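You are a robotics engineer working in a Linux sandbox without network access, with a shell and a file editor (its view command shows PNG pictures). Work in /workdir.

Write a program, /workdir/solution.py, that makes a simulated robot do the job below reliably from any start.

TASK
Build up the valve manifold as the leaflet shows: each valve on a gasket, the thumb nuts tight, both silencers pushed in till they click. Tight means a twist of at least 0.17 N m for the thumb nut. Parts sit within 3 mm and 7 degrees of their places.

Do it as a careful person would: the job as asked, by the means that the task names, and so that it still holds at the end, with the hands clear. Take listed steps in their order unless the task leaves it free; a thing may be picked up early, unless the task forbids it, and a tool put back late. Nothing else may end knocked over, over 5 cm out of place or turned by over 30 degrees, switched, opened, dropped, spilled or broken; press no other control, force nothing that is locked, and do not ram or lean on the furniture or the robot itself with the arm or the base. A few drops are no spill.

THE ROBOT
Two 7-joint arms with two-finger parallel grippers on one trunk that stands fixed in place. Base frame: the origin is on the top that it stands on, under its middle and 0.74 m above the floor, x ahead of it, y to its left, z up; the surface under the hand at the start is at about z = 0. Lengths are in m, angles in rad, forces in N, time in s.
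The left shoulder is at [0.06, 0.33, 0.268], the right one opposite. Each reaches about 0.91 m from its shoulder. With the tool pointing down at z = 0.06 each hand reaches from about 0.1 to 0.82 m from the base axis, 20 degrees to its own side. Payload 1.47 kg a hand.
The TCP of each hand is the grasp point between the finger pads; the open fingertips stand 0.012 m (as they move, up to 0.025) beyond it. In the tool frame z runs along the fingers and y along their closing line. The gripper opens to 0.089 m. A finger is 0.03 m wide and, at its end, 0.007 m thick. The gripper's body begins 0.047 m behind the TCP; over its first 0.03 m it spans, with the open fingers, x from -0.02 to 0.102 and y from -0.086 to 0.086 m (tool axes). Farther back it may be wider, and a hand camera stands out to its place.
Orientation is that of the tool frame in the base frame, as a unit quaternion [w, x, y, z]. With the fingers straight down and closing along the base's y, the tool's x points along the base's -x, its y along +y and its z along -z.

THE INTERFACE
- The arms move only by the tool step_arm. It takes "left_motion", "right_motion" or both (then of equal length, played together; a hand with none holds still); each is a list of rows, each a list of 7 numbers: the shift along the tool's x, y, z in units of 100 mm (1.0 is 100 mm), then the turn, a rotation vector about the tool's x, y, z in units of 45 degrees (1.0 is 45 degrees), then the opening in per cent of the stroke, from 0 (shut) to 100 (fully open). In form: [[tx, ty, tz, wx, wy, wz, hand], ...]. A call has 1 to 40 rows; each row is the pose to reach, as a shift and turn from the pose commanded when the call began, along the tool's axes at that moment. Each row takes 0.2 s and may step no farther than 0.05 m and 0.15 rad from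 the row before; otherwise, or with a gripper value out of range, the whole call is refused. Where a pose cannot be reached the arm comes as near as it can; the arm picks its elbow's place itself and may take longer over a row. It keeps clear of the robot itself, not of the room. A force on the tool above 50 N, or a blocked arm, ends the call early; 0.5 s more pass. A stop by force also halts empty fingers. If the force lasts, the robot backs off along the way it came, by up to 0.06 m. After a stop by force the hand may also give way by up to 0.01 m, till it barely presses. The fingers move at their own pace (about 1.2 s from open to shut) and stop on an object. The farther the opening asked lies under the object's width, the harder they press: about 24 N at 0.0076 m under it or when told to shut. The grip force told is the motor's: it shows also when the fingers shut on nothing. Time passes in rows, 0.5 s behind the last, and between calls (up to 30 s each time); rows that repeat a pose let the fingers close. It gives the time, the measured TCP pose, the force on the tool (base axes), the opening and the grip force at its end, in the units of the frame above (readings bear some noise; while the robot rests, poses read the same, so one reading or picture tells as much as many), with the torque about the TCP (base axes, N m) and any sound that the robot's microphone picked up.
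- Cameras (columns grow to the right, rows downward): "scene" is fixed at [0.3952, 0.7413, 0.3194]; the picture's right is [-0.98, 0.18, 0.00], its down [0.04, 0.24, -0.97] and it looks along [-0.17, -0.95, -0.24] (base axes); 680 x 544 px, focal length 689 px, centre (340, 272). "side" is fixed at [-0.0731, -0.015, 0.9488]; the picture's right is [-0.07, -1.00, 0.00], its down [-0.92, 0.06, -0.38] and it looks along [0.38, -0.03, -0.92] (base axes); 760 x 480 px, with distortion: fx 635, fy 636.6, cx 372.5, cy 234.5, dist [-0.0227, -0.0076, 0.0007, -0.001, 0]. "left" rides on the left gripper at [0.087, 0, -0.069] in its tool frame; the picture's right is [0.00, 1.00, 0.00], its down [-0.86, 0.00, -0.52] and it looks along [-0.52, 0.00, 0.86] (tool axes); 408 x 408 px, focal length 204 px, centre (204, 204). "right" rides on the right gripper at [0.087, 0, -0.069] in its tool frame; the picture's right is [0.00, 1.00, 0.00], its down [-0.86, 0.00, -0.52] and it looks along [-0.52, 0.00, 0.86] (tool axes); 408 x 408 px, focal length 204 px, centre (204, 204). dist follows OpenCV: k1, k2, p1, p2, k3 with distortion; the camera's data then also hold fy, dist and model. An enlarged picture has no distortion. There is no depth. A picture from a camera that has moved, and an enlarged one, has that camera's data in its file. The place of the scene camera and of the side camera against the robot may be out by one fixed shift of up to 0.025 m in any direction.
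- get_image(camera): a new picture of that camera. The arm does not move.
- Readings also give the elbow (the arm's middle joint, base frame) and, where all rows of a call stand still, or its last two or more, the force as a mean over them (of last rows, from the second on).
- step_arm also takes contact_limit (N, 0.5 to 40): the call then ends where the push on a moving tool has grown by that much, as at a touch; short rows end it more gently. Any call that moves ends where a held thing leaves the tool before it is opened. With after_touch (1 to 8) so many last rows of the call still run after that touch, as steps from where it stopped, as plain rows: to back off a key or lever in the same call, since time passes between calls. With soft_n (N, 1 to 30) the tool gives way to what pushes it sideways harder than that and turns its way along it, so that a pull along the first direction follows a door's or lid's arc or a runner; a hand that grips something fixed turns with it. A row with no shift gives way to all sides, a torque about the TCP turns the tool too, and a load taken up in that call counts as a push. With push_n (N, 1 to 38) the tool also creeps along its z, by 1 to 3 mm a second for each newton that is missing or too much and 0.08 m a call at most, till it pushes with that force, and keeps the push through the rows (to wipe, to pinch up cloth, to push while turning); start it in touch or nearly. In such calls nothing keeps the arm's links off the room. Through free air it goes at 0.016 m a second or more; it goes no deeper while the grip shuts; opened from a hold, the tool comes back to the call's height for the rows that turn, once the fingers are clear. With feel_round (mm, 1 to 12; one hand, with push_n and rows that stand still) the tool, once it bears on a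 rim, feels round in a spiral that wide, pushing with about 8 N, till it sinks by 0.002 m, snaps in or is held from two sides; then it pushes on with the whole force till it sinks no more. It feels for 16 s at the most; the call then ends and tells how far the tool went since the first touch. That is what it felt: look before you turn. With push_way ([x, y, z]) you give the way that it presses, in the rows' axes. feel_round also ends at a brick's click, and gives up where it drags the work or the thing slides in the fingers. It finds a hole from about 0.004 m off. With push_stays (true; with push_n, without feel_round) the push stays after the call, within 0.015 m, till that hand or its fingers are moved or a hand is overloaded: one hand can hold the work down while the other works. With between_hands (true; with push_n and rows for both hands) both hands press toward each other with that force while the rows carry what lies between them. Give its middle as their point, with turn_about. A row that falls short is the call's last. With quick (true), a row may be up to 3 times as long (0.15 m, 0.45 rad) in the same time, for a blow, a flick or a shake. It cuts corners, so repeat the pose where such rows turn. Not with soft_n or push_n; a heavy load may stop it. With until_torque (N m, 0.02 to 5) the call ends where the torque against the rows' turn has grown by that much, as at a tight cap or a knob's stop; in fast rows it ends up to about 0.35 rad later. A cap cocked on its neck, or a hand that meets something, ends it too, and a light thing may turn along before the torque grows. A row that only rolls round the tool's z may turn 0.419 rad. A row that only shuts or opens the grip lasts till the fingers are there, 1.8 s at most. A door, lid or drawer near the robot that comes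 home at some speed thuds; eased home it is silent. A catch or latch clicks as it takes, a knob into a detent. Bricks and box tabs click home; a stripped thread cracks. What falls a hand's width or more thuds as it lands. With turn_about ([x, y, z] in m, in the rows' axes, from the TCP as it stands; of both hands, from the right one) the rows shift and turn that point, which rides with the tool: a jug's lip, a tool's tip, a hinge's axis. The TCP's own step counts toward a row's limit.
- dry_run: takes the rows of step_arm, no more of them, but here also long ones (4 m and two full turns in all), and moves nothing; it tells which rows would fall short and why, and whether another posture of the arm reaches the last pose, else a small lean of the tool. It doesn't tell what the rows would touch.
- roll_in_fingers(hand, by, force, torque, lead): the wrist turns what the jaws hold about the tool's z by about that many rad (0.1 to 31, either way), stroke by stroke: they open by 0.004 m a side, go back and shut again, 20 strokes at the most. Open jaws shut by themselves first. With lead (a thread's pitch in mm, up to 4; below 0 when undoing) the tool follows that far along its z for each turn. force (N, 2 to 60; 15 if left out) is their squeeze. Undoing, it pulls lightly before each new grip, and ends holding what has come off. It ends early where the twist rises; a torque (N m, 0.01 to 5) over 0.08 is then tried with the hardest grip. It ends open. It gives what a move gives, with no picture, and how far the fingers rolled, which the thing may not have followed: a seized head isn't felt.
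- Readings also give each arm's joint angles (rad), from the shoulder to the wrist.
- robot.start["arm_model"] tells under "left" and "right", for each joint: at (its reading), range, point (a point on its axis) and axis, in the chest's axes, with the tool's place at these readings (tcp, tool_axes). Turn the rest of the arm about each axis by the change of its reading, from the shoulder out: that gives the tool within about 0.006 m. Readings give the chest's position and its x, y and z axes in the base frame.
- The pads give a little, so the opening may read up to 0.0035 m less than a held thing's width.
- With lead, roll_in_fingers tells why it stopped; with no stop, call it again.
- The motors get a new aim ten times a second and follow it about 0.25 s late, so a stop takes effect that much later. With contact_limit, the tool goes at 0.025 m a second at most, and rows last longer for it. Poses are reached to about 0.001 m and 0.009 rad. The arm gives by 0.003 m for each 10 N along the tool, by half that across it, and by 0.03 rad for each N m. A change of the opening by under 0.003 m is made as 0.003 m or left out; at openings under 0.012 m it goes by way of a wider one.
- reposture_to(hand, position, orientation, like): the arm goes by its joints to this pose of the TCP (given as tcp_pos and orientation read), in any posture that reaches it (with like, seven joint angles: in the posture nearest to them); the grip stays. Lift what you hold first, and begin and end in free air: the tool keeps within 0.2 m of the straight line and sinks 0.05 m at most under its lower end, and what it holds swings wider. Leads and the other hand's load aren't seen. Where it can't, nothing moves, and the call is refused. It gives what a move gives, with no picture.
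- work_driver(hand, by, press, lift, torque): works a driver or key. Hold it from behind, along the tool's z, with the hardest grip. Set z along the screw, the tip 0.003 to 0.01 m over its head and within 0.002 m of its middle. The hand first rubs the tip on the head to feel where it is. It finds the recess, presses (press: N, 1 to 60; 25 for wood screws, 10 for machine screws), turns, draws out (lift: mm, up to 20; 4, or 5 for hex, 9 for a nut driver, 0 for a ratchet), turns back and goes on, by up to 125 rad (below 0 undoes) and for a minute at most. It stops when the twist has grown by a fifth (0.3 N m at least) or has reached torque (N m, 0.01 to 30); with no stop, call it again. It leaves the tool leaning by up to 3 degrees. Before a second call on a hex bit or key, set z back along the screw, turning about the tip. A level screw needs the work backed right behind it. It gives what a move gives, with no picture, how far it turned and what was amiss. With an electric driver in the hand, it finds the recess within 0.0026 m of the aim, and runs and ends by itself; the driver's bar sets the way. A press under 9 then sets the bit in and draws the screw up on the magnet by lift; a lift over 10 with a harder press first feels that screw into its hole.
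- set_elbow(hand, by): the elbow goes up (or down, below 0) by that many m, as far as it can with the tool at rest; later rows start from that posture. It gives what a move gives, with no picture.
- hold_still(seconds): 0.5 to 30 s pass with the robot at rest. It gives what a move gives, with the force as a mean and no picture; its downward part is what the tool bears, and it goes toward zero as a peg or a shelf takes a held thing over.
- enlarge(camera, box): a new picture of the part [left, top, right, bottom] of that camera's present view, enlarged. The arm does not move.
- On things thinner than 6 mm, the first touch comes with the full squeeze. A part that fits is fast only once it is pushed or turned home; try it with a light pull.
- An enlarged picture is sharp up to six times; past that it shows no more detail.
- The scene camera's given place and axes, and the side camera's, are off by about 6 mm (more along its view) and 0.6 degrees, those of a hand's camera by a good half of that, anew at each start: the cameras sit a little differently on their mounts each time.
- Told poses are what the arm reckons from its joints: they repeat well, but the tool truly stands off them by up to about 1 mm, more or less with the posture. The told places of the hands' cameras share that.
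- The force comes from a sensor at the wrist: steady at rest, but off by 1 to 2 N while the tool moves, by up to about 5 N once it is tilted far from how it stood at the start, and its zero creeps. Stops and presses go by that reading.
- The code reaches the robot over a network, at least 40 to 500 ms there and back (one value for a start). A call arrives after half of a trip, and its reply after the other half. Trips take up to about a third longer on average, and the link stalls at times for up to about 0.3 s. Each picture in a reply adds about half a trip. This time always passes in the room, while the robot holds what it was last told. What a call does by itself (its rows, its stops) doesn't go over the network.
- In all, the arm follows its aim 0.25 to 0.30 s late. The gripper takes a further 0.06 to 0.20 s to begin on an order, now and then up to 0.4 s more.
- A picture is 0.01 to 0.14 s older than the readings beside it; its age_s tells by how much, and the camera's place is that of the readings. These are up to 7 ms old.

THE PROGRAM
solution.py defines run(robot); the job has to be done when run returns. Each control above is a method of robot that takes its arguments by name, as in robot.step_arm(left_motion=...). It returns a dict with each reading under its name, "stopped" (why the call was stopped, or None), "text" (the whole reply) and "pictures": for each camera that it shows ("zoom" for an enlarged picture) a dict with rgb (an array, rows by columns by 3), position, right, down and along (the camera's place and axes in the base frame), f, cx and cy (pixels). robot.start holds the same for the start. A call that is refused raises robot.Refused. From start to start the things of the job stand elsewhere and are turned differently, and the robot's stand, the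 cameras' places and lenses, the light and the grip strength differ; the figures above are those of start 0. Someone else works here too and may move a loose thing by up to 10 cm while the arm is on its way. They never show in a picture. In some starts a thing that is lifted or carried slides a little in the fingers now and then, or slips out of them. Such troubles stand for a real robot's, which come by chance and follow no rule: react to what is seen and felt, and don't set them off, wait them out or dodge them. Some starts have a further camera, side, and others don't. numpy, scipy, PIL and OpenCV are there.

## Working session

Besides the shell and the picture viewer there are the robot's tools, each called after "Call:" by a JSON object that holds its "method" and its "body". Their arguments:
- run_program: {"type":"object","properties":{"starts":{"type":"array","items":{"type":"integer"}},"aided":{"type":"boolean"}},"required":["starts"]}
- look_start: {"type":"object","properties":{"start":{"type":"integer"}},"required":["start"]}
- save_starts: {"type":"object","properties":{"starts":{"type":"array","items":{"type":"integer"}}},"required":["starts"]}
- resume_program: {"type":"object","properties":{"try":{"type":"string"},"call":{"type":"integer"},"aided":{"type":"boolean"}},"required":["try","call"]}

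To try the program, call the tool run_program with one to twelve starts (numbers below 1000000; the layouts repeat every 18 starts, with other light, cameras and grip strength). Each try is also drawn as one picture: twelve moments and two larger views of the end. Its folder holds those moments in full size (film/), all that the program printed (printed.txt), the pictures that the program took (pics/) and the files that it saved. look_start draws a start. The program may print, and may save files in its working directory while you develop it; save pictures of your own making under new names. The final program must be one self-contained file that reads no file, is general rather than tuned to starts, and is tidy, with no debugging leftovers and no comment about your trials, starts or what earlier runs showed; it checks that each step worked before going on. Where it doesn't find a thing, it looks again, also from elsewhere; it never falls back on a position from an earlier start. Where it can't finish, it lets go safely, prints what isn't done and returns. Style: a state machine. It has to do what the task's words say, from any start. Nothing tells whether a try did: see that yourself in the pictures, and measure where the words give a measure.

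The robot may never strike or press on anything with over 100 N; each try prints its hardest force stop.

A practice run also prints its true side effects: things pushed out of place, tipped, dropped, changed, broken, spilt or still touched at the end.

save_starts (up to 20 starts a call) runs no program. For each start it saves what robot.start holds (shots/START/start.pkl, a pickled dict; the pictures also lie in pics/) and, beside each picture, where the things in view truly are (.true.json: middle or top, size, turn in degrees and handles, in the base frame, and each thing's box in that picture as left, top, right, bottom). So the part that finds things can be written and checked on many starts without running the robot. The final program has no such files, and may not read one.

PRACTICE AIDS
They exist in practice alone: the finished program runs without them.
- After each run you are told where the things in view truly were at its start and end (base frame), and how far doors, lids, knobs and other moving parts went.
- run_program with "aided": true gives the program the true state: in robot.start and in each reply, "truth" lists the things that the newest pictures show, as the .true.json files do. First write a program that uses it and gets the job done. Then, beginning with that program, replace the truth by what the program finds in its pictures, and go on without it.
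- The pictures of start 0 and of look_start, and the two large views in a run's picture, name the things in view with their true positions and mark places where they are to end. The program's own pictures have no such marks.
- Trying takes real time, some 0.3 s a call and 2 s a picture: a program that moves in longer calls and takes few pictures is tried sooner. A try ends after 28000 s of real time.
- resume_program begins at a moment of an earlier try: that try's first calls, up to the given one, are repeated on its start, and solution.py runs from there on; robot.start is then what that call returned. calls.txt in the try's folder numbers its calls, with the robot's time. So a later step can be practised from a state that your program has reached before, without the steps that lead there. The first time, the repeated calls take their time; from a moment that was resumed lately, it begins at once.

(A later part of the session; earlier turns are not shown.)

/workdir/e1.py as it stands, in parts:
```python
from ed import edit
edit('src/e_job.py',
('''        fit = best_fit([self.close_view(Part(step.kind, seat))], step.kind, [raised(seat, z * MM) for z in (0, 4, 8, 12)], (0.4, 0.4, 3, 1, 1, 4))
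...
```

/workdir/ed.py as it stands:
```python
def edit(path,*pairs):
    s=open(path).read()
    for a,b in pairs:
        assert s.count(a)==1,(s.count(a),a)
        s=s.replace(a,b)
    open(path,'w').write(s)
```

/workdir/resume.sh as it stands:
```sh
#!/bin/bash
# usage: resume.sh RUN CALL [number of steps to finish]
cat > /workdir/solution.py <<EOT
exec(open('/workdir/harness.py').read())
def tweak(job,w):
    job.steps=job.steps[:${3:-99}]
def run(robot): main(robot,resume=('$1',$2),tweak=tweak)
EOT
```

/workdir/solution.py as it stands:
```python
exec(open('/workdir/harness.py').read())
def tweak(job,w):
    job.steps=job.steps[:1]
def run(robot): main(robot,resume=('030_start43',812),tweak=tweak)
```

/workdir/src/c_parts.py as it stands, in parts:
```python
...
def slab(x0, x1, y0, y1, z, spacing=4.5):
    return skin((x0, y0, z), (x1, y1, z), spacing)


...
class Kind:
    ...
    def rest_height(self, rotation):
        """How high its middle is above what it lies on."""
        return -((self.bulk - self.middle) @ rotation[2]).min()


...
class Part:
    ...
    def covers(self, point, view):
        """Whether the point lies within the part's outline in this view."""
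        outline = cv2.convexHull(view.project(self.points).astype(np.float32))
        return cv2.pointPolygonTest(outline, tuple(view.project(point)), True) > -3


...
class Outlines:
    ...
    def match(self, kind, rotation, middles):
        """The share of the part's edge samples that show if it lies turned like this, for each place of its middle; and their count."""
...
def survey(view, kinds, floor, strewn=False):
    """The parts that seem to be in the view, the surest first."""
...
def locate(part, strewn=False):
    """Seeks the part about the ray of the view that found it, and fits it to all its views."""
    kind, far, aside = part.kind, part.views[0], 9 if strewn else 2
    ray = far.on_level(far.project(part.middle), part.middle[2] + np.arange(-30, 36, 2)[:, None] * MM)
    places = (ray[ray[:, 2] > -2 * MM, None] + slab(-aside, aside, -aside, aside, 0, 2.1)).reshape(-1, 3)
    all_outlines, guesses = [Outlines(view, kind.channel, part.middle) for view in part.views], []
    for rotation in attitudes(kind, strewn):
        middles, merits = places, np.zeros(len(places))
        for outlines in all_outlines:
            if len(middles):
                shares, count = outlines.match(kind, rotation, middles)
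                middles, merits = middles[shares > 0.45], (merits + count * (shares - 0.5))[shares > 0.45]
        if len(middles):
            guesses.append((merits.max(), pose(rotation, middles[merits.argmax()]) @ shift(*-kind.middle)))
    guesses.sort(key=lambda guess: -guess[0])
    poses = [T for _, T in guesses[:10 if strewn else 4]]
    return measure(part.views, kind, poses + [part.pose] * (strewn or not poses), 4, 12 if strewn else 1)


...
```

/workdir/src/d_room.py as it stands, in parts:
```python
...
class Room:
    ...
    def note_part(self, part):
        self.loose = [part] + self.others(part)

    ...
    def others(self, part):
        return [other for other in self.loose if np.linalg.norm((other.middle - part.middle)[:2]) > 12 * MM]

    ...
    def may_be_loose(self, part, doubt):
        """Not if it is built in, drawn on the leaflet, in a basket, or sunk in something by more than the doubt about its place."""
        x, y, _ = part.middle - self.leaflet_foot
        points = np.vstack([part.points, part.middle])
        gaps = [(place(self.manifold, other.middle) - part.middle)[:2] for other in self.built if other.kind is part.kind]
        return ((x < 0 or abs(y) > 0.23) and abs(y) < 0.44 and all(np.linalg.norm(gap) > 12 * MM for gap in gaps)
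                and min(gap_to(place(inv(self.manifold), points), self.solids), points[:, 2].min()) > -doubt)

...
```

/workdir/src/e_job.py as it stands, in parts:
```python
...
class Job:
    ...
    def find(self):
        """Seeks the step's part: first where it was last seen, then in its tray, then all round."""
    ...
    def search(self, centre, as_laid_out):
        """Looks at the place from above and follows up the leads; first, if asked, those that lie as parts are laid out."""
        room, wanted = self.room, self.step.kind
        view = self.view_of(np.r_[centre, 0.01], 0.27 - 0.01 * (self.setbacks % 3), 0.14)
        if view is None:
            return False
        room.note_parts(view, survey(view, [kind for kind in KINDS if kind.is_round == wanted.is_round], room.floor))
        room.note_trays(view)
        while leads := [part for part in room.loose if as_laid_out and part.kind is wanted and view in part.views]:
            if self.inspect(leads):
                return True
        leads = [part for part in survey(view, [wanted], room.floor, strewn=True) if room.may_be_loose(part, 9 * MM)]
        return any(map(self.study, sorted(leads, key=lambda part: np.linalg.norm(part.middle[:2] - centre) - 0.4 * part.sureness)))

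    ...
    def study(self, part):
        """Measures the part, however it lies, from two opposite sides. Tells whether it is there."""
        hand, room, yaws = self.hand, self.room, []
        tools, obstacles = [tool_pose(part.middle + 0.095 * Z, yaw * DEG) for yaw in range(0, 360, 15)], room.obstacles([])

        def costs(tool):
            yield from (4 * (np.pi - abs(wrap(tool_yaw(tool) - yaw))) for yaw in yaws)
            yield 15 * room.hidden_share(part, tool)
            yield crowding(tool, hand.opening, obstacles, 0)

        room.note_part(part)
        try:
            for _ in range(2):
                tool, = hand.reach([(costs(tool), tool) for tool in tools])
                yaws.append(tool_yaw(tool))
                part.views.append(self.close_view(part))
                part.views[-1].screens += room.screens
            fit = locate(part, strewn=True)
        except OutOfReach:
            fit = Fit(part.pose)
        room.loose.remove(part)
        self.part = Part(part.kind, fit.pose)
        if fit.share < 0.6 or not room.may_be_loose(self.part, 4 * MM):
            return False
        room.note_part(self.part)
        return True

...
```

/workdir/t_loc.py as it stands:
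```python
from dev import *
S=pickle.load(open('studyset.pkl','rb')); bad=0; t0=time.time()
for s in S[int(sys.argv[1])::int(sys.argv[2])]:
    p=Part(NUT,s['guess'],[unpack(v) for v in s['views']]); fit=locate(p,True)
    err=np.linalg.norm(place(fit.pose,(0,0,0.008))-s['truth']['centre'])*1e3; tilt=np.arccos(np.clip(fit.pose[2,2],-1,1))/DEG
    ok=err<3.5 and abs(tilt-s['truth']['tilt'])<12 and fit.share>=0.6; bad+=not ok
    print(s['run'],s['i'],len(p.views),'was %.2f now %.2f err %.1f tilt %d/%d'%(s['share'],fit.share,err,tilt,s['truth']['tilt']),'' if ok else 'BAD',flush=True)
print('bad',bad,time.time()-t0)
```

```bash
cd /workdir && python - <<'EOF'
from ed import edit
edit('src/c_parts.py',
("""    places = (ray[ray[:, 2] > -2 * MM, None] + slab(-aside, aside, -aside, aside, 0, 2.1)).reshape(-1, 3)
""","""    places = (ray[:, None] + slab(-aside, aside, -aside, aside, 0, 2.1)).reshape(-1, 3)
"""),
("""        middles, merits = places, np.zeros(len(places))
""","""        middles = places[places[:, 2] > kind.rest_height(rotation) - 3 * MM]
        merits = np.zeros(len(middles))
"""),
("guesses[:10 if strewn else 4]","guesses[:20 if strewn else 4]"))
edit('src/e_job.py',
("""        room.note_part(part)
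        try:
            for _ in range(2):""","""        room.loose.append(part)
        try:
            for _ in range(2):"""),
("""        room.loose.remove(part)
""","""        room.loose = [other for other in room.loose if other.kind is not part.kind or other in room.others(part)]
"""),
("""        leads = [part for part in survey(view, [wanted], room.floor, strewn=True) if room.may_be_loose(part, 9 * MM)]
""","""        known = [part for part in room.loose if part.kind is not wanted and part.sureness > 0.9]
        leads = [part for part in survey(view, [wanted], room.floor, strewn=True)
                 if room.may_be_loose(part, 9 * MM) and not any(other.covers(part.middle, view) for other in known)]
"""))
EOF
export OMP_NUM_THREADS=1 OPENBLAS_NUM_THREADS=1; python t_loc.py 0 2 > /tmp/a.txt & python t_loc.py 1 2 > /tmp/b.txt; wait; cat /tmp/a.txt /tmp/b.txt | sort | grep -E "BAD|bad|032"
```

```text
029_start43 125 2 was 0.55 now 0.64 err 3.7 tilt 128/90 BAD
029_start43 164 3 was 0.51 now 0.66 err 4.8 tilt 89/90 BAD
029_start43 249 3 was 0.51 now 0.63 err 4.9 tilt 88/90 BAD
029_start43 327 3 was 0.46 now 0.61 err 8.7 tilt 136/90 BAD
029_start45 77 3 was 0.76 now 0.52 err 1.3 tilt 178/180 BAD
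029_start45 79 3 was 0.80 now 0.36 err 5.0 tilt 93/90 BAD
032_start43 2 3 was 0.55 now 0.71 err 1.2 tilt 89/90 
032_start43 20 3 was 0.55 now 0.76 err 1.3 tilt 88/90 
032_start43 49 3 was 0.76 now 0.76 err 1.3 tilt 89/90 
bad 3 66.57221961021423
bad 3 76.18073201179504
```

```bash
cd /workdir && python - <<'EOF'
from ed import edit
edit('src/e_job.py',("if part.kind is not wanted and part.sureness > 0.9]","if part.kind.is_round and part.kind is not wanted and part.sureness > 0.9]"))
EOF
./resume.sh 029_start41 366 1
```

```text
(no output)
```

Call:
{"method": "resume_program", "body": {"try": "029_start41", "call": 366, "aided": true}}

```text
start 41: the program ran to its end; ended at 942 s after 236 calls; force stops 0; side effects: none; picture: runs/033_start41/film.png
truly, at the start (base frame, m): valve gasket middle [0.258, 0.322, 0.019], turned -91.0 degrees; solenoid valve middle [0.355, 0.212, 0.019], turned -91.0 degrees; valve gasket middle [0.257, 0.268, 0.019], turned -91.0 degrees; solenoid valve middle [0.357, 0.32, 0.019], turned -91.0 degrees; valve gasket middle [0.256, 0.214, 0.019], turned -91.0 degrees; solenoid valve middle [0.356, 0.266, 0.019], turned -91.0 degrees; thumb nut middle [0.255, -0.2, 0.013], turned 93.0 degrees; thumb nut middle [0.258, -0.254, 0.013], turned 93.0 degrees; thumb nut middle [0.335, -0.301, 0.013], turned -5.0 degrees; silencer middle [0.294, -0.284, 0.013], turned 120.0 degrees; silencer middle [0.316, -0.195, 0.013], turned 51.0 degrees; leaflet middle [0.545, 0.027, 0.133], turned -92.0 degrees; yellow parts tray middle [0.293, -0.252, 0.011], turned -87.0 degrees; valve manifold middle [0.303, 0.01, 0.038], turned -90.0 degrees; grey valve tray middle [0.312, 0.267, 0.009], turned -91.0 degrees;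 folded blue t-shirt middle [0.553, -0.483, 0.031], turned -89.0 degrees
truly, at the end (base frame, m): valve gasket middle [0.304, -0.04, 0.035], turned -90.0 degrees; solenoid valve middle [0.315, 0.06, 0.05], turned -90.0 degrees; valve gasket middle [0.304, 0.01, 0.035], turned 90.0 degrees; solenoid valve middle [0.315, 0.01, 0.05], turned -90.0 degrees; valve gasket middle [0.303, 0.06, 0.035], turned -90.0 degrees; solenoid valve middle [0.356, 0.266, 0.019], turned -91.0 degrees; thumb nut middle [0.255, -0.2, 0.013], turned 93.0 degrees; thumb nut middle [0.258, -0.254, 0.013], turned 93.0 degrees; thumb nut middle [0.335, -0.301, 0.013], turned -5.0 degrees; silencer middle [0.293, -0.284, 0.013], turned -151.0 degrees; silencer middle [0.316, -0.194, 0.013], turned 142.0 degrees; blue t-shirt middle [0.302, -0.519, 0.04], its own corners (two of the hem, then the upper outer ends) [[0.347, -0.578, 0.006], [0.298, -0.542, 0.005], [0.309, -0.42, 0.005], [0.385, -0.558, 0.005]], the middle of its top edge [0.295, -0.494, 0.061], 17% lying open; orange t-shirt middle [0.301, 0.541, 0.04], its own corners (two of the hem, then the upper outer ends) [[0.346, 0.482, 0.006], [0.298, 0.518, 0.005], [0.308, 0.64, 0.005], [0.385, 0.502, 0.005]], the middle of its top edge [0.295, 0.566, 0.061], 17% lying open; shirt basket middle [0.3, -0.515, 0.025], turned -90.0 degrees; shirt basket middle [0.3, 0.545, 0.025], turned -90.0 degrees; grey valve tray middle [0.312, 0.267, 0.009], turned -91.0 degrees
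SET_ASIDE: the left hand was stopped: stopped (left hand): the held thing left the tool; the commanded pose is now the measured one
CARRY: the left hand was stopped: stopped (left hand): the held thing left the tool; the commanded pose is now the measured one
The manifold is built.
```

```bash
cd /workdir && cut -c1-200 runs/033_start41/o.txt | grep -vE "until_torque|truth" | head -70; ./resume.sh 029_start50 521 1
```

```text
PICK #366 0s cpu 1 yellow valve on station 2
   #373 517s {'contact_limit': 5} 21 | row 21: TOUCH | [329.4 199.1  36.2] F [-0.2, -0.3, 0.7] T [0.03, 0.06, 0.0] w 0.0364 0.1 q7 -0.602
   #375 520s {'contact_limit': 12} 6 | None | [328.3 199.2  65.5] F [0.0, 0.0, -1.8] T [-0.02, 0.02, 0.01] w 0.026 28.0 q7 -0.469
   grasp [327.33 193.45  19.55] (0, 0, 18) depth 10.0 yaw 170 roll 21 tilt 0 gap 0.005 width 0.026 28.0 held [-0.36 -0.   -0.61 -0.    0.12  0.  ]
SET_ASIDE #375 520s cpu 1 yellow valve on station 2
   #380 529s {'contact_limit': 5} 10 | row 9: TOUCH | [ 198.9 -110.5   28.8] F [0.0, -0.2, -0.3] T [0.05, -0.03, 0.01] w 0.026 28.1 q7 -1.51
   yaw 20 tilt 0 [ 1.2   0.23  0.06  2.27 -0.02  0.64 -1.51]
FIND #382 532s cpu 2 yellow valve on station 2
   fit study v1 share 0.85 moved [-0.36 -0.13  0.38  0.65 -0.65 -0.31] at [ 199.62 -110.37   29.03] up [-0.01 -0.01 -1.  ]
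   study -> True
PICK #392 544s cpu 6 yellow valve on station 2
   REFUSED reposture_to it found no way there; nothing moved
   REFUSED reposture_to it found no way there; nothing moved
   REFUSED reposture_to it found no way there; nothing moved
   REFUSED reposture_to it found no way there; nothing moved
   REFUSED reposture_to it found no way there; nothing moved
   REFUSED reposture_to it found no way there; nothing moved
   #411 578s {'contact_limit': 5} 21 | None | [ 200.3 -109.8   26.1] F [-0.3, -0.2, -0.1] T [0.02, -0.04, 0.01] w 0.0352 0.1 q7 -1.489
   #413 581s {'contact_limit': 12} 6 | None | [ 199.6 -109.9   55.8] F [0.0, -0.5, -2.0] T [0.08, -0.01, 0.01] w 0.026 28.0 q7 -1.504
   grasp [ 199.82 -110.59   11.03] (0, 0, 18) depth 10.0 yaw 20 roll -1 tilt 0 gap 0.005 width 0.026 28.0 held [ 0.77  0.   -2.83 -0.   -0.37  0.  ]
SET_ASIDE #413 581s cpu 7 yellow valve on station 2
   #418 593s {'contact_limit': 5} 10 | row 9: TOUCH | [ 199.1 -111.6   26.6] F [-0.5, -0.4, -0.6] T [-0.03, -0.04, 0.02] w 0.026 27.5 q7 2.831
   yaw -80 tilt 0 [ 1.68  0.26 -0.41  2.25  0.17  0.66  2.89]
FIND #420 596s cpu 8 yellow valve on station 2
   fit study v3 share 0.92 moved [ 0.26  0.16  0.39 -0.03  0.3  -0.07] at [ 199.08 -110.47   28.94] up [ 0.  0. -1.]
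   study -> True
PICK #430 610s cpu 12 yellow valve on station 2
   #437 628s {'contact_limit': 5} 20 | None | [ 197.6 -103.    28. ] F [-0.3, -0.2, -0.4] T [-0.04, -0.03, 0.05] w 0.0352 0.1 q7 -0.08
   #439 632s {'contact_limit': 12} 6 | None | [ 197.4 -102.8   57.5] F [0.6, -0.2, -2.1] T [-0.08, 0.04, -0.05] w 0.026 28.0 q7 -0.061
   grasp [ 199.09 -110.44   10.94] (0, 0, 18) depth 10.0 yaw 100 roll 0 tilt 55 gap 0.005 width 0.026 28.0 held [   5.34    0.      5.81   83.25    0.   -159.59]
SET_ASIDE #439 632s cpu 12 yellow valve on station 2
   #440 634s {} 4 | None | [ 197.5 -102.3  202.7] F [0.2, -0.1, -0.4] T [-0.07, 0.01, -0.01] w 0.02 1.0 q7 0.279 heard=thud
   #441 REPOSTURE [ 1.13  0.61  0.    1.24 -0.16  1.88 -0.27] [1.023, -0.136, -0.012, 2.859, -0.597, -0.586, 0.281] [0.1977, -0.1025, 0.2023] stopped (left hand): the held thing left the tool; the com
PRINT SET_ASIDE: the left hand was stopped: stopped (left hand): the held thing left the tool; the commanded pose is now the measured one
RECOVER #441 635s cpu 13 yellow valve on station 2
CHECK #448 643s cpu 13 yellow valve on station 2
   fit check v5 share 0.17 moved [   0.03   -0.04   27.95 -179.97    0.5     0.3 ] at [303.61  10.25  65.03] up [-0.  0. -1.]
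FIND #454 650s cpu 14 yellow valve on station 2
   stock v6 strewn=False 3.0s gas-X[301,-43,41]0.70 grey
   stock v6 strewn=True 19.5s yel[164,-170,13]0.97 yel[304,-174,40]0.66 grey
   fit study v8 share 0.87 moved [  0.05  -0.99  27.93 179.64  -0.08   0.17] at [ 152.87 -160.82   13.58] up [0.01 1.   0.01]
   study -> True
PICK #469 690s cpu 40 yellow valve on station 2
   #476 707s {'contact_limit': 5} 20 | None | [ 170.9 -161.4   27. ] F [0.0, -0.4, 0.1] T [0.01, -0.02, -0.01] w 0.0888 0.2 q7 -2.712
   #478 710s {'contact_limit': 12} 6 | None | [ 170.2 -161.1   56.9] F [0.2, 0.0, -1.5] T [0.01, 0.02, 0.03] w 0.086 27.3 q7 -2.69
   grasp [ 170.67 -161.21   13.85] (11, 0, 14) depth 7.0 yaw -39 roll 0 tilt 55 gap 0.005 width 0.086 27.3 held [  -3.33  -11.     19.41 -107.82 -107.82   33.12]
CARRY #478 710s cpu 41 yellow valve on station 2
   fit follow_load v9 share 0.96 moved [-0.03 -0.99 -0.23  0.36 -0.23 -0.13] at [ 152.3  -160.59   41.96] up [0.   1.   0.01]
   #481 REPOSTURE [ 0.78 -0.23  0.    2.72  1.14  0.46  1.36] [1.264, 0.126, -0.028, 2.183, 0.398, 0.583, -0.937] [0.2088, -0.1818, 0.1623] stopped (left hand): the held thing left the tool; the comma
PRINT CARRY: the left hand was stopped: stopped (left hand): the held thing left the tool; the commanded pose is now the measured one
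RECOVER #481 716s cpu 41 yellow valve on station 2
CHECK #488 724s cpu 41 yellow valve on station 2
   fit check v11 share 0.19 moved [  -0.     -0.08   27.76 -180.      0.59    0.09] at [303.58  10.21  64.85] up [-0.  0. -1.]
FIND #494 730s cpu 42 yellow valve on station 2
   stock v12 strewn=False 3.6s yel[225,-141,14]0.80 grey
   stock v12 strewn=True 31.2s yel[225,-144,21]0.93 yel[304,-179,41]0.71 grey
   fit study v14 share 0.93 moved [-0.72 -1.08 -2.61 -0.71 -1.53  0.49] at [ 224.43 -142.5    37.31] up [-0.17 -0.12 -0.98]
   study -> True
PICK #509 778s cpu 81 yellow valve on station 2
   #516 802s {'contact_limit': 5} 20 | None | [ 231.1 -150.2   37.9] F [-0.2, -0.4, -0.2] T [0.04, -0.01, -0.03] w 0.0364 0.0 q7 -2.794
   #518 805s {'contact_limit': 12} 6 | None | [ 231.  -149.8   67.6] F [-0.4, -0.4, -1.5] T [0.04, -0.05, -0.05] w 0.026 28.0 q7 -2.78
   grasp [ 224.85 -146.18   19.69] (0, 0, 18) depth 10.0 yaw -50 roll -7 tilt 45 gap 0.005 width 0.026 28.0 held [  6.82   0.     7.39   0.   -54.86  -0.  ]
SET_ASIDE #518 805s cpu 82 yellow valve on station 2
   #523 816s {'contact_limit': 5} 10 | row 10: TOUCH | [310.6 -92.8  97.7] F [-0.2, 0.0, 0.2] T [0.06, 0.04, 0.01] w 0.026 28.1 q7 0.003
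   yaw 120 tilt -35 [ 1.02  0.69  0.02  1.32 -0.02  1.74  0.  ]
FIND #525 819s cpu 82 yellow valve on station 2
   fit study v16 share 0.88 moved [-0.74 -0.51  2.26 -0.84 -0.1   0.2 ] at [310.61 -91.66  88.47] up [-1.  0. -0.]
   study -> True
PICK #535 830s cpu 89 yellow valve on station 2
   #542 852s {'contact_limit': 5} 21 | None | [297.3 -69.6 104.7] F [0.2, -0.1, -0.7] T [-0.07, -0.04, 0.0] w 0.0352 0.0 q7 -0.019
```

Call:
{"method": "resume_program", "body": {"try": "029_start50", "call": 521, "aided": true}}

```text
start 50: the program ran to its end; ended at 1172 s after 185 calls; force stops 0; side effects: none; picture: runs/034_start50/film.png
truly, at the start (base frame, m): valve gasket middle [0.256, 0.224, 0.019], turned -90.0 degrees; solenoid valve middle [0.354, 0.115, 0.019], turned -90.0 degrees; valve gasket middle [0.256, 0.17, 0.019], turned -90.0 degrees; solenoid valve middle [0.355, 0.223, 0.019], turned -90.0 degrees; valve gasket middle [0.255, 0.116, 0.019], turned -90.0 degrees; solenoid valve middle [0.355, 0.169, 0.019], turned -90.0 degrees; thumb nut middle [0.274, -0.303, 0.013], turned 99.0 degrees; thumb nut middle [0.282, -0.357, 0.013], turned 99.0 degrees; thumb nut middle [0.29, -0.41, 0.013], turned 99.0 degrees; silencer middle [0.322, -0.306, 0.013], turned -78.0 degrees; silencer middle [0.332, -0.404, 0.013], turned -118.0 degrees; leaflet middle [0.545, -0.088, 0.133], turned -93.0 degrees; valve manifold middle [0.303, -0.09, 0.038], turned -90.0 degrees; grey valve tray middle [0.311, 0.17, 0.009], turned -90.0 degrees; yellow parts tray middle [0.317, -0.352, 0.011], turned -81.0 degrees
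truly, at the end (base frame, m): valve gasket middle [0.304, -0.14, 0.035], turned -89.0 degrees; solenoid valve middle [0.315, -0.04, 0.05], turned -90.0 degrees; valve gasket middle [0.303, -0.089, 0.034], turned -89.0 degrees; solenoid valve middle [0.315, -0.09, 0.05], turned -90.0 degrees; valve gasket middle [0.304, -0.04, 0.034], turned -90.0 degrees; solenoid valve middle [0.315, -0.14, 0.05], turned -90.0 degrees; thumb nut middle [0.274, -0.303, 0.013], turned 99.0 degrees; thumb nut middle [0.303, -0.09, 0.072], turned -3.0 degrees; thumb nut middle [0.303, -0.04, 0.072], turned 147.0 degrees; silencer middle [0.323, -0.306, 0.013], turned 19.0 degrees; silencer middle [0.331, -0.404, 0.013], turned 157.0 degrees; orange t-shirt middle [0.302, 0.441, 0.04], its own corners (two of the hem, then the upper outer ends) [[0.346, 0.382, 0.006], [0.298, 0.418, 0.005], [0.308, 0.54, 0.005], [0.385, 0.402, 0.005]], the middle of its top edge [0.295, 0.466, 0.061], 17% lying open; shirt basket middle [0.3, 0.445, 0.025], turned -90.0 degrees; yellow parts tray middle [0.317, -0.352, 0.011], turned -81.0 degrees; blue t-shirt middle [0.302, -0.619, 0.04], its own corners (two of the hem, then the upper outer ends) [[0.347, -0.678, 0.006], [0.299, -0.642, 0.005], [0.309, -0.52, 0.005], [0.385, -0.658, 0.005]], the middle of its top edge [0.295, -0.594, 0.061], 17% lying open; shirt basket middle [0.3, -0.615, 0.025], turned -90.0 degrees
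PICK: the fingers met something on their way down to the thumb nut
PICK: the fingers met something on their way down to the thumb nut
The manifold is built.
```

```bash
cd /workdir && cut -c1-200 runs/034_start50/o.txt | grep -vE "until_torque|truth" | head -70
```

```text
PICK #521 0s cpu 1 thumb nut on station 2
   #528 822s {'contact_limit': 5} 20 | row 17: TOUCH | [ 308.9 -237.1   48.9] F [0.0, -0.3, 0.2] T [-0.04, 0.02, 0.02] w 0.0308 0.0 q7 -0.19
PRINT PICK: the fingers met something on their way down to the thumb nut
RECOVER #528 822s cpu 1 thumb nut on station 2
CHECK #535 830s cpu 1 thumb nut on station 2
   fit check v1 share 0.27 moved [-0.02 -0.12 13.04  0.1  -0.08  0.  ] at [302.66 -90.12  78.66] up [0. 0. 1.]
FIND #541 836s cpu 3 thumb nut on station 2
   fit study v3 share 0.84 moved [ 0.02 -0.22 -0.08 -0.24  0.34  0.  ] at [ 304.46 -240.61    6.05] up [-0.67 -0.1   0.74]
   study -> True
PICK #551 852s cpu 7 thumb nut on station 2
   #558 874s {'contact_limit': 5} 21 | row 18: TOUCH | [ 309.6 -236.9   48.8] F [0.3, 0.1, 0.2] T [-0.07, 0.05, 0.0] w 0.0304 0.0 q7 2.937
PRINT PICK: the fingers met something on their way down to the thumb nut
RECOVER #558 874s cpu 7 thumb nut on station 2
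CHECK #565 886s cpu 7 thumb nut on station 2
   fit check v5 share 0.28 moved [ 0.02 -0.1  13.12  0.1   0.11  0.  ] at [302.7  -90.11  78.75] up [-0.  0.  1.]
FIND #571 892s cpu 9 thumb nut on station 2
   fit study v7 share 0.89 moved [ 0.02  0.19  0.04  0.31 -0.26  0.  ] at [ 304.4  -240.42    6.04] up [-0.66 -0.09  0.74]
   study -> True
PICK #581 908s cpu 13 thumb nut on station 2
SHOVE #581 908s cpu 13 thumb nut on station 2
   #587 931s {'contact_limit': 5} 33 | None | [ 277.2 -236.2   44.1] F [0.1, 0.0, 0.1] T [-0.02, 0.0, 0.0] w 0.0 20.7 q7 0.396
   #588 936s {'contact_limit': 8} 23 | None | [ 366.8 -236.7   43.6] F [0.0, 0.0, 0.2] T [-0.02, 0.04, 0.0] w 0.0 22.1 q7 0.304
   #589 938s {'contact_limit': 8} 2 | None | [ 363.8 -236.    43.4] F [0.0, 0.5, 0.0] T [-0.09, 0.0, 0.0] w 0.0 20.8 q7 0.309
FIND #590 940s cpu 15 thumb nut on station 2
   stock v8 strewn=False 5.9s sil[321,-302,13]0.94 sil-X[473,-237,35]0.94 sil-X[478,-210,36]0.84 sil-X[501,-178,13]0.80 thu[397,-232,16]0.73 thu[328,-217,18]0.73 thu-X[508,-241,17]0.66 thu[349,-150,17
   stock v8 strewn=True 9.3s thu[391,-235,19]0.89 thu-X[516,-229,17]0.79 thu-X[478,-237,17]0.78 thu[347,-154,20]0.68 thu[322,-298,16]0.66 grey yellow
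   fit study v10 share 0.84 moved [  5.23  -0.76  -3.85   3.81  -4.87 -18.17] at [ 386.04 -238.76    5.45] up [-0.67 -0.03  0.74]
   study -> True
PICK #605 977s cpu 35 thumb nut on station 2
   #612 1000s {'contact_limit': 5} 20 | None | [ 396.7 -233.    35.1] F [-0.1, 0.5, 0.3] T [-0.07, -0.03, 0.0] w 0.034 0.1 q7 3.012
   #614 1004s {'contact_limit': 12} 6 | None | [ 397.3 -232.9   64.9] F [0.3, 0.6, -0.5] T [-0.1, 0.05, -0.01] w 0.024 27.8 q7 2.993
   grasp [ 392.77 -235.02   14.  ] (0, 0, 11.5) depth 6.5 yaw 29 roll 0 tilt 12 gap 0.005 width 0.024 27.8 held [   5.68    0.     31.72 -173.86    0.     46.62]
CARRY #614 1004s cpu 35 thumb nut on station 2
   fit follow_load v11 share 0.75 moved [ 0.86 -0.02  0.43 -0.29 -0.93 -0.  ] at [ 386.37 -238.97   35.95] up [ 0.68 -0.    0.73]
   yaw -130 tilt -31 [ 0.75  0.2   0.05  2.12 -0.04  1.35 -0.05]
LOWER #619 1012s cpu 35 thumb nut on station 2
   fit follow_load v12 share 0.86 moved [-0.6  -0.12  0.77 -0.26 -0.24 -0.  ] at [302.67 -90.66  85.65] up [ 0.01 -0.01  1.  ]
   #622 1016s {'contact_limit': 5} 10 | row 8: TOUCH | [310.4 -80.9 100.8] F [0.2, 0.6, 0.3] T [-0.04, 0.02, -0.02] w 0.024 28.6 q7 -0.051
CHECK #624 1019s cpu 35 thumb nut on station 2
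   fit check v14 share 0.84 moved [-0.03 -0.09  6.3   0.13 -0.23 -0.  ] at [302.65 -90.1   71.92] up [0. 0. 1.]
SCREW_DOWN #630 1026s cpu 37 thumb nut on station 2
   #635 1036s {'contact_limit': 5} 13 | None | [302.8 -90.3  97.6] F [0.1, 0.4, 0.1] T [-0.07, 0.0, 0.0] w 0.0324 0.0 q7 -2.34
TIGHTEN #676 1132s cpu 37 thumb nut on station 2
CHECK #693 1157s cpu 37 thumb nut on station 2
   fit check v16 share 0.82 moved [-0.17  0.09  1.11  0.11 -0.66  0.  ] at [302.51 -89.92  66.73] up [0.01 0.   1.  ]
NEXT_STEP #699 1162s cpu 38 
FINISH #699 1162s cpu 38 
PRINT The manifold is built.
END 1171.7 311.3916184902191
```

```bash
cd /workdir && cat > drops.py <<'EOF'
import glob,re,collections
n=collections.Counter(); d=collections.Counter()
for f in sorted(glob.glob('runs/*/o.txt')):
    last=None;title=''
    for l in open(f):
        if re.match('[A-Z_]+ #',l): title=' '.join(l.split()[5:7]); st=l.split()[0]
        if l.startswith('   grasp'):
            m=re.search(r'tilt (-?\d+)',l); k='valve' if 'valve' in title else title.split()[0]
            last=(k,abs(int(m.group(1)))>=35 if m else None); n[last]+=1; g=l
        if l.startswith('PRINT') and ('left the tool' in l or 'no longer' in l or "doesn't sit" in l) and last:
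            d[last]+=1; print(f.split('/')[1],last,l.strip()[6:70],g[g.find('depth'):g.find('held')]); last=None
for k in sorted(n,key=str): print(k,d[k],'/',n[k])
EOF
python drops.py
```

```text
021_start21 ('on', False) LOWER: the thumb nut doesn't sit in the fingers as it should depth 0.006500000000000001 yaw 210 tilt -12 gap 0.004 width 0.0239 28.3 
021_start27 ('station', False) PICK: the left hand was stopped: stopped in row 4 (left hand): t depth 0.0045000000000000005 yaw 180 tilt 0 gap 0.006 width 0.026 25.1 
021_start27 ('on', False) CARRY: the right hand was stopped: stopped in row 5 (right hand) depth 0.006500000000000001 yaw 195 tilt 0 gap 0.004 width 0.0241 24.7 
025_start28 ('on', False) CARRY: the right hand was stopped: stopped (right hand): the hel depth 0.006500000000000001 yaw 195 tilt -12 gap 0.004 width 0.024 27.6 
027_start37 ('gasket', False) CARRY: the left hand was stopped: stopped (left hand): the held  depth 4.5 yaw 99 roll 0 tilt 0 gap 0.005 width 0.0261 27.8 
028_start37 ('silencer', True) CARRY: the right hand was stopped: stopped in row 2 (right hand) depth 3.5 yaw 60 roll 0 tilt 55 gap 0.005 width 0.0157 27.9 
028_start40 ('thumb', True) CARRY: the right hand was stopped: stopped (right hand): the hel depth 6.0 yaw 1 roll 0 tilt 45 gap 0.005 width 0.0263 28.2 
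033_start41 ('valve', True) SET_ASIDE: the left hand was stopped: stopped (left hand): the h depth 10.0 yaw 100 roll 0 tilt 55 gap 0.005 width 0.026 28.0 
033_start41 ('valve', True) CARRY: the left hand was stopped: stopped (left hand): the held  depth 7.0 yaw -39 roll 0 tilt 55 gap 0.005 width 0.086 27.3 
('gasket', False) 1 / 60
('gasket', True) 0 / 1
('on', False) 3 / 105
('silencer', False) 0 / 21
('silencer', True) 1 / 22
('station', False) 1 / 47
('station', True) 0 / 4
('the', False) 0 / 28
('the', True) 0 / 8
('thumb', False) 0 / 53
('thumb', True) 1 / 7
('valve', False) 0 / 74
('valve', True) 2 / 7
```

```bash
cd /workdir && cat stub.py && cp stub.py solution.py
```

```text
exec(open('/workdir/harness.py').read())
def run(robot): main(robot)
```

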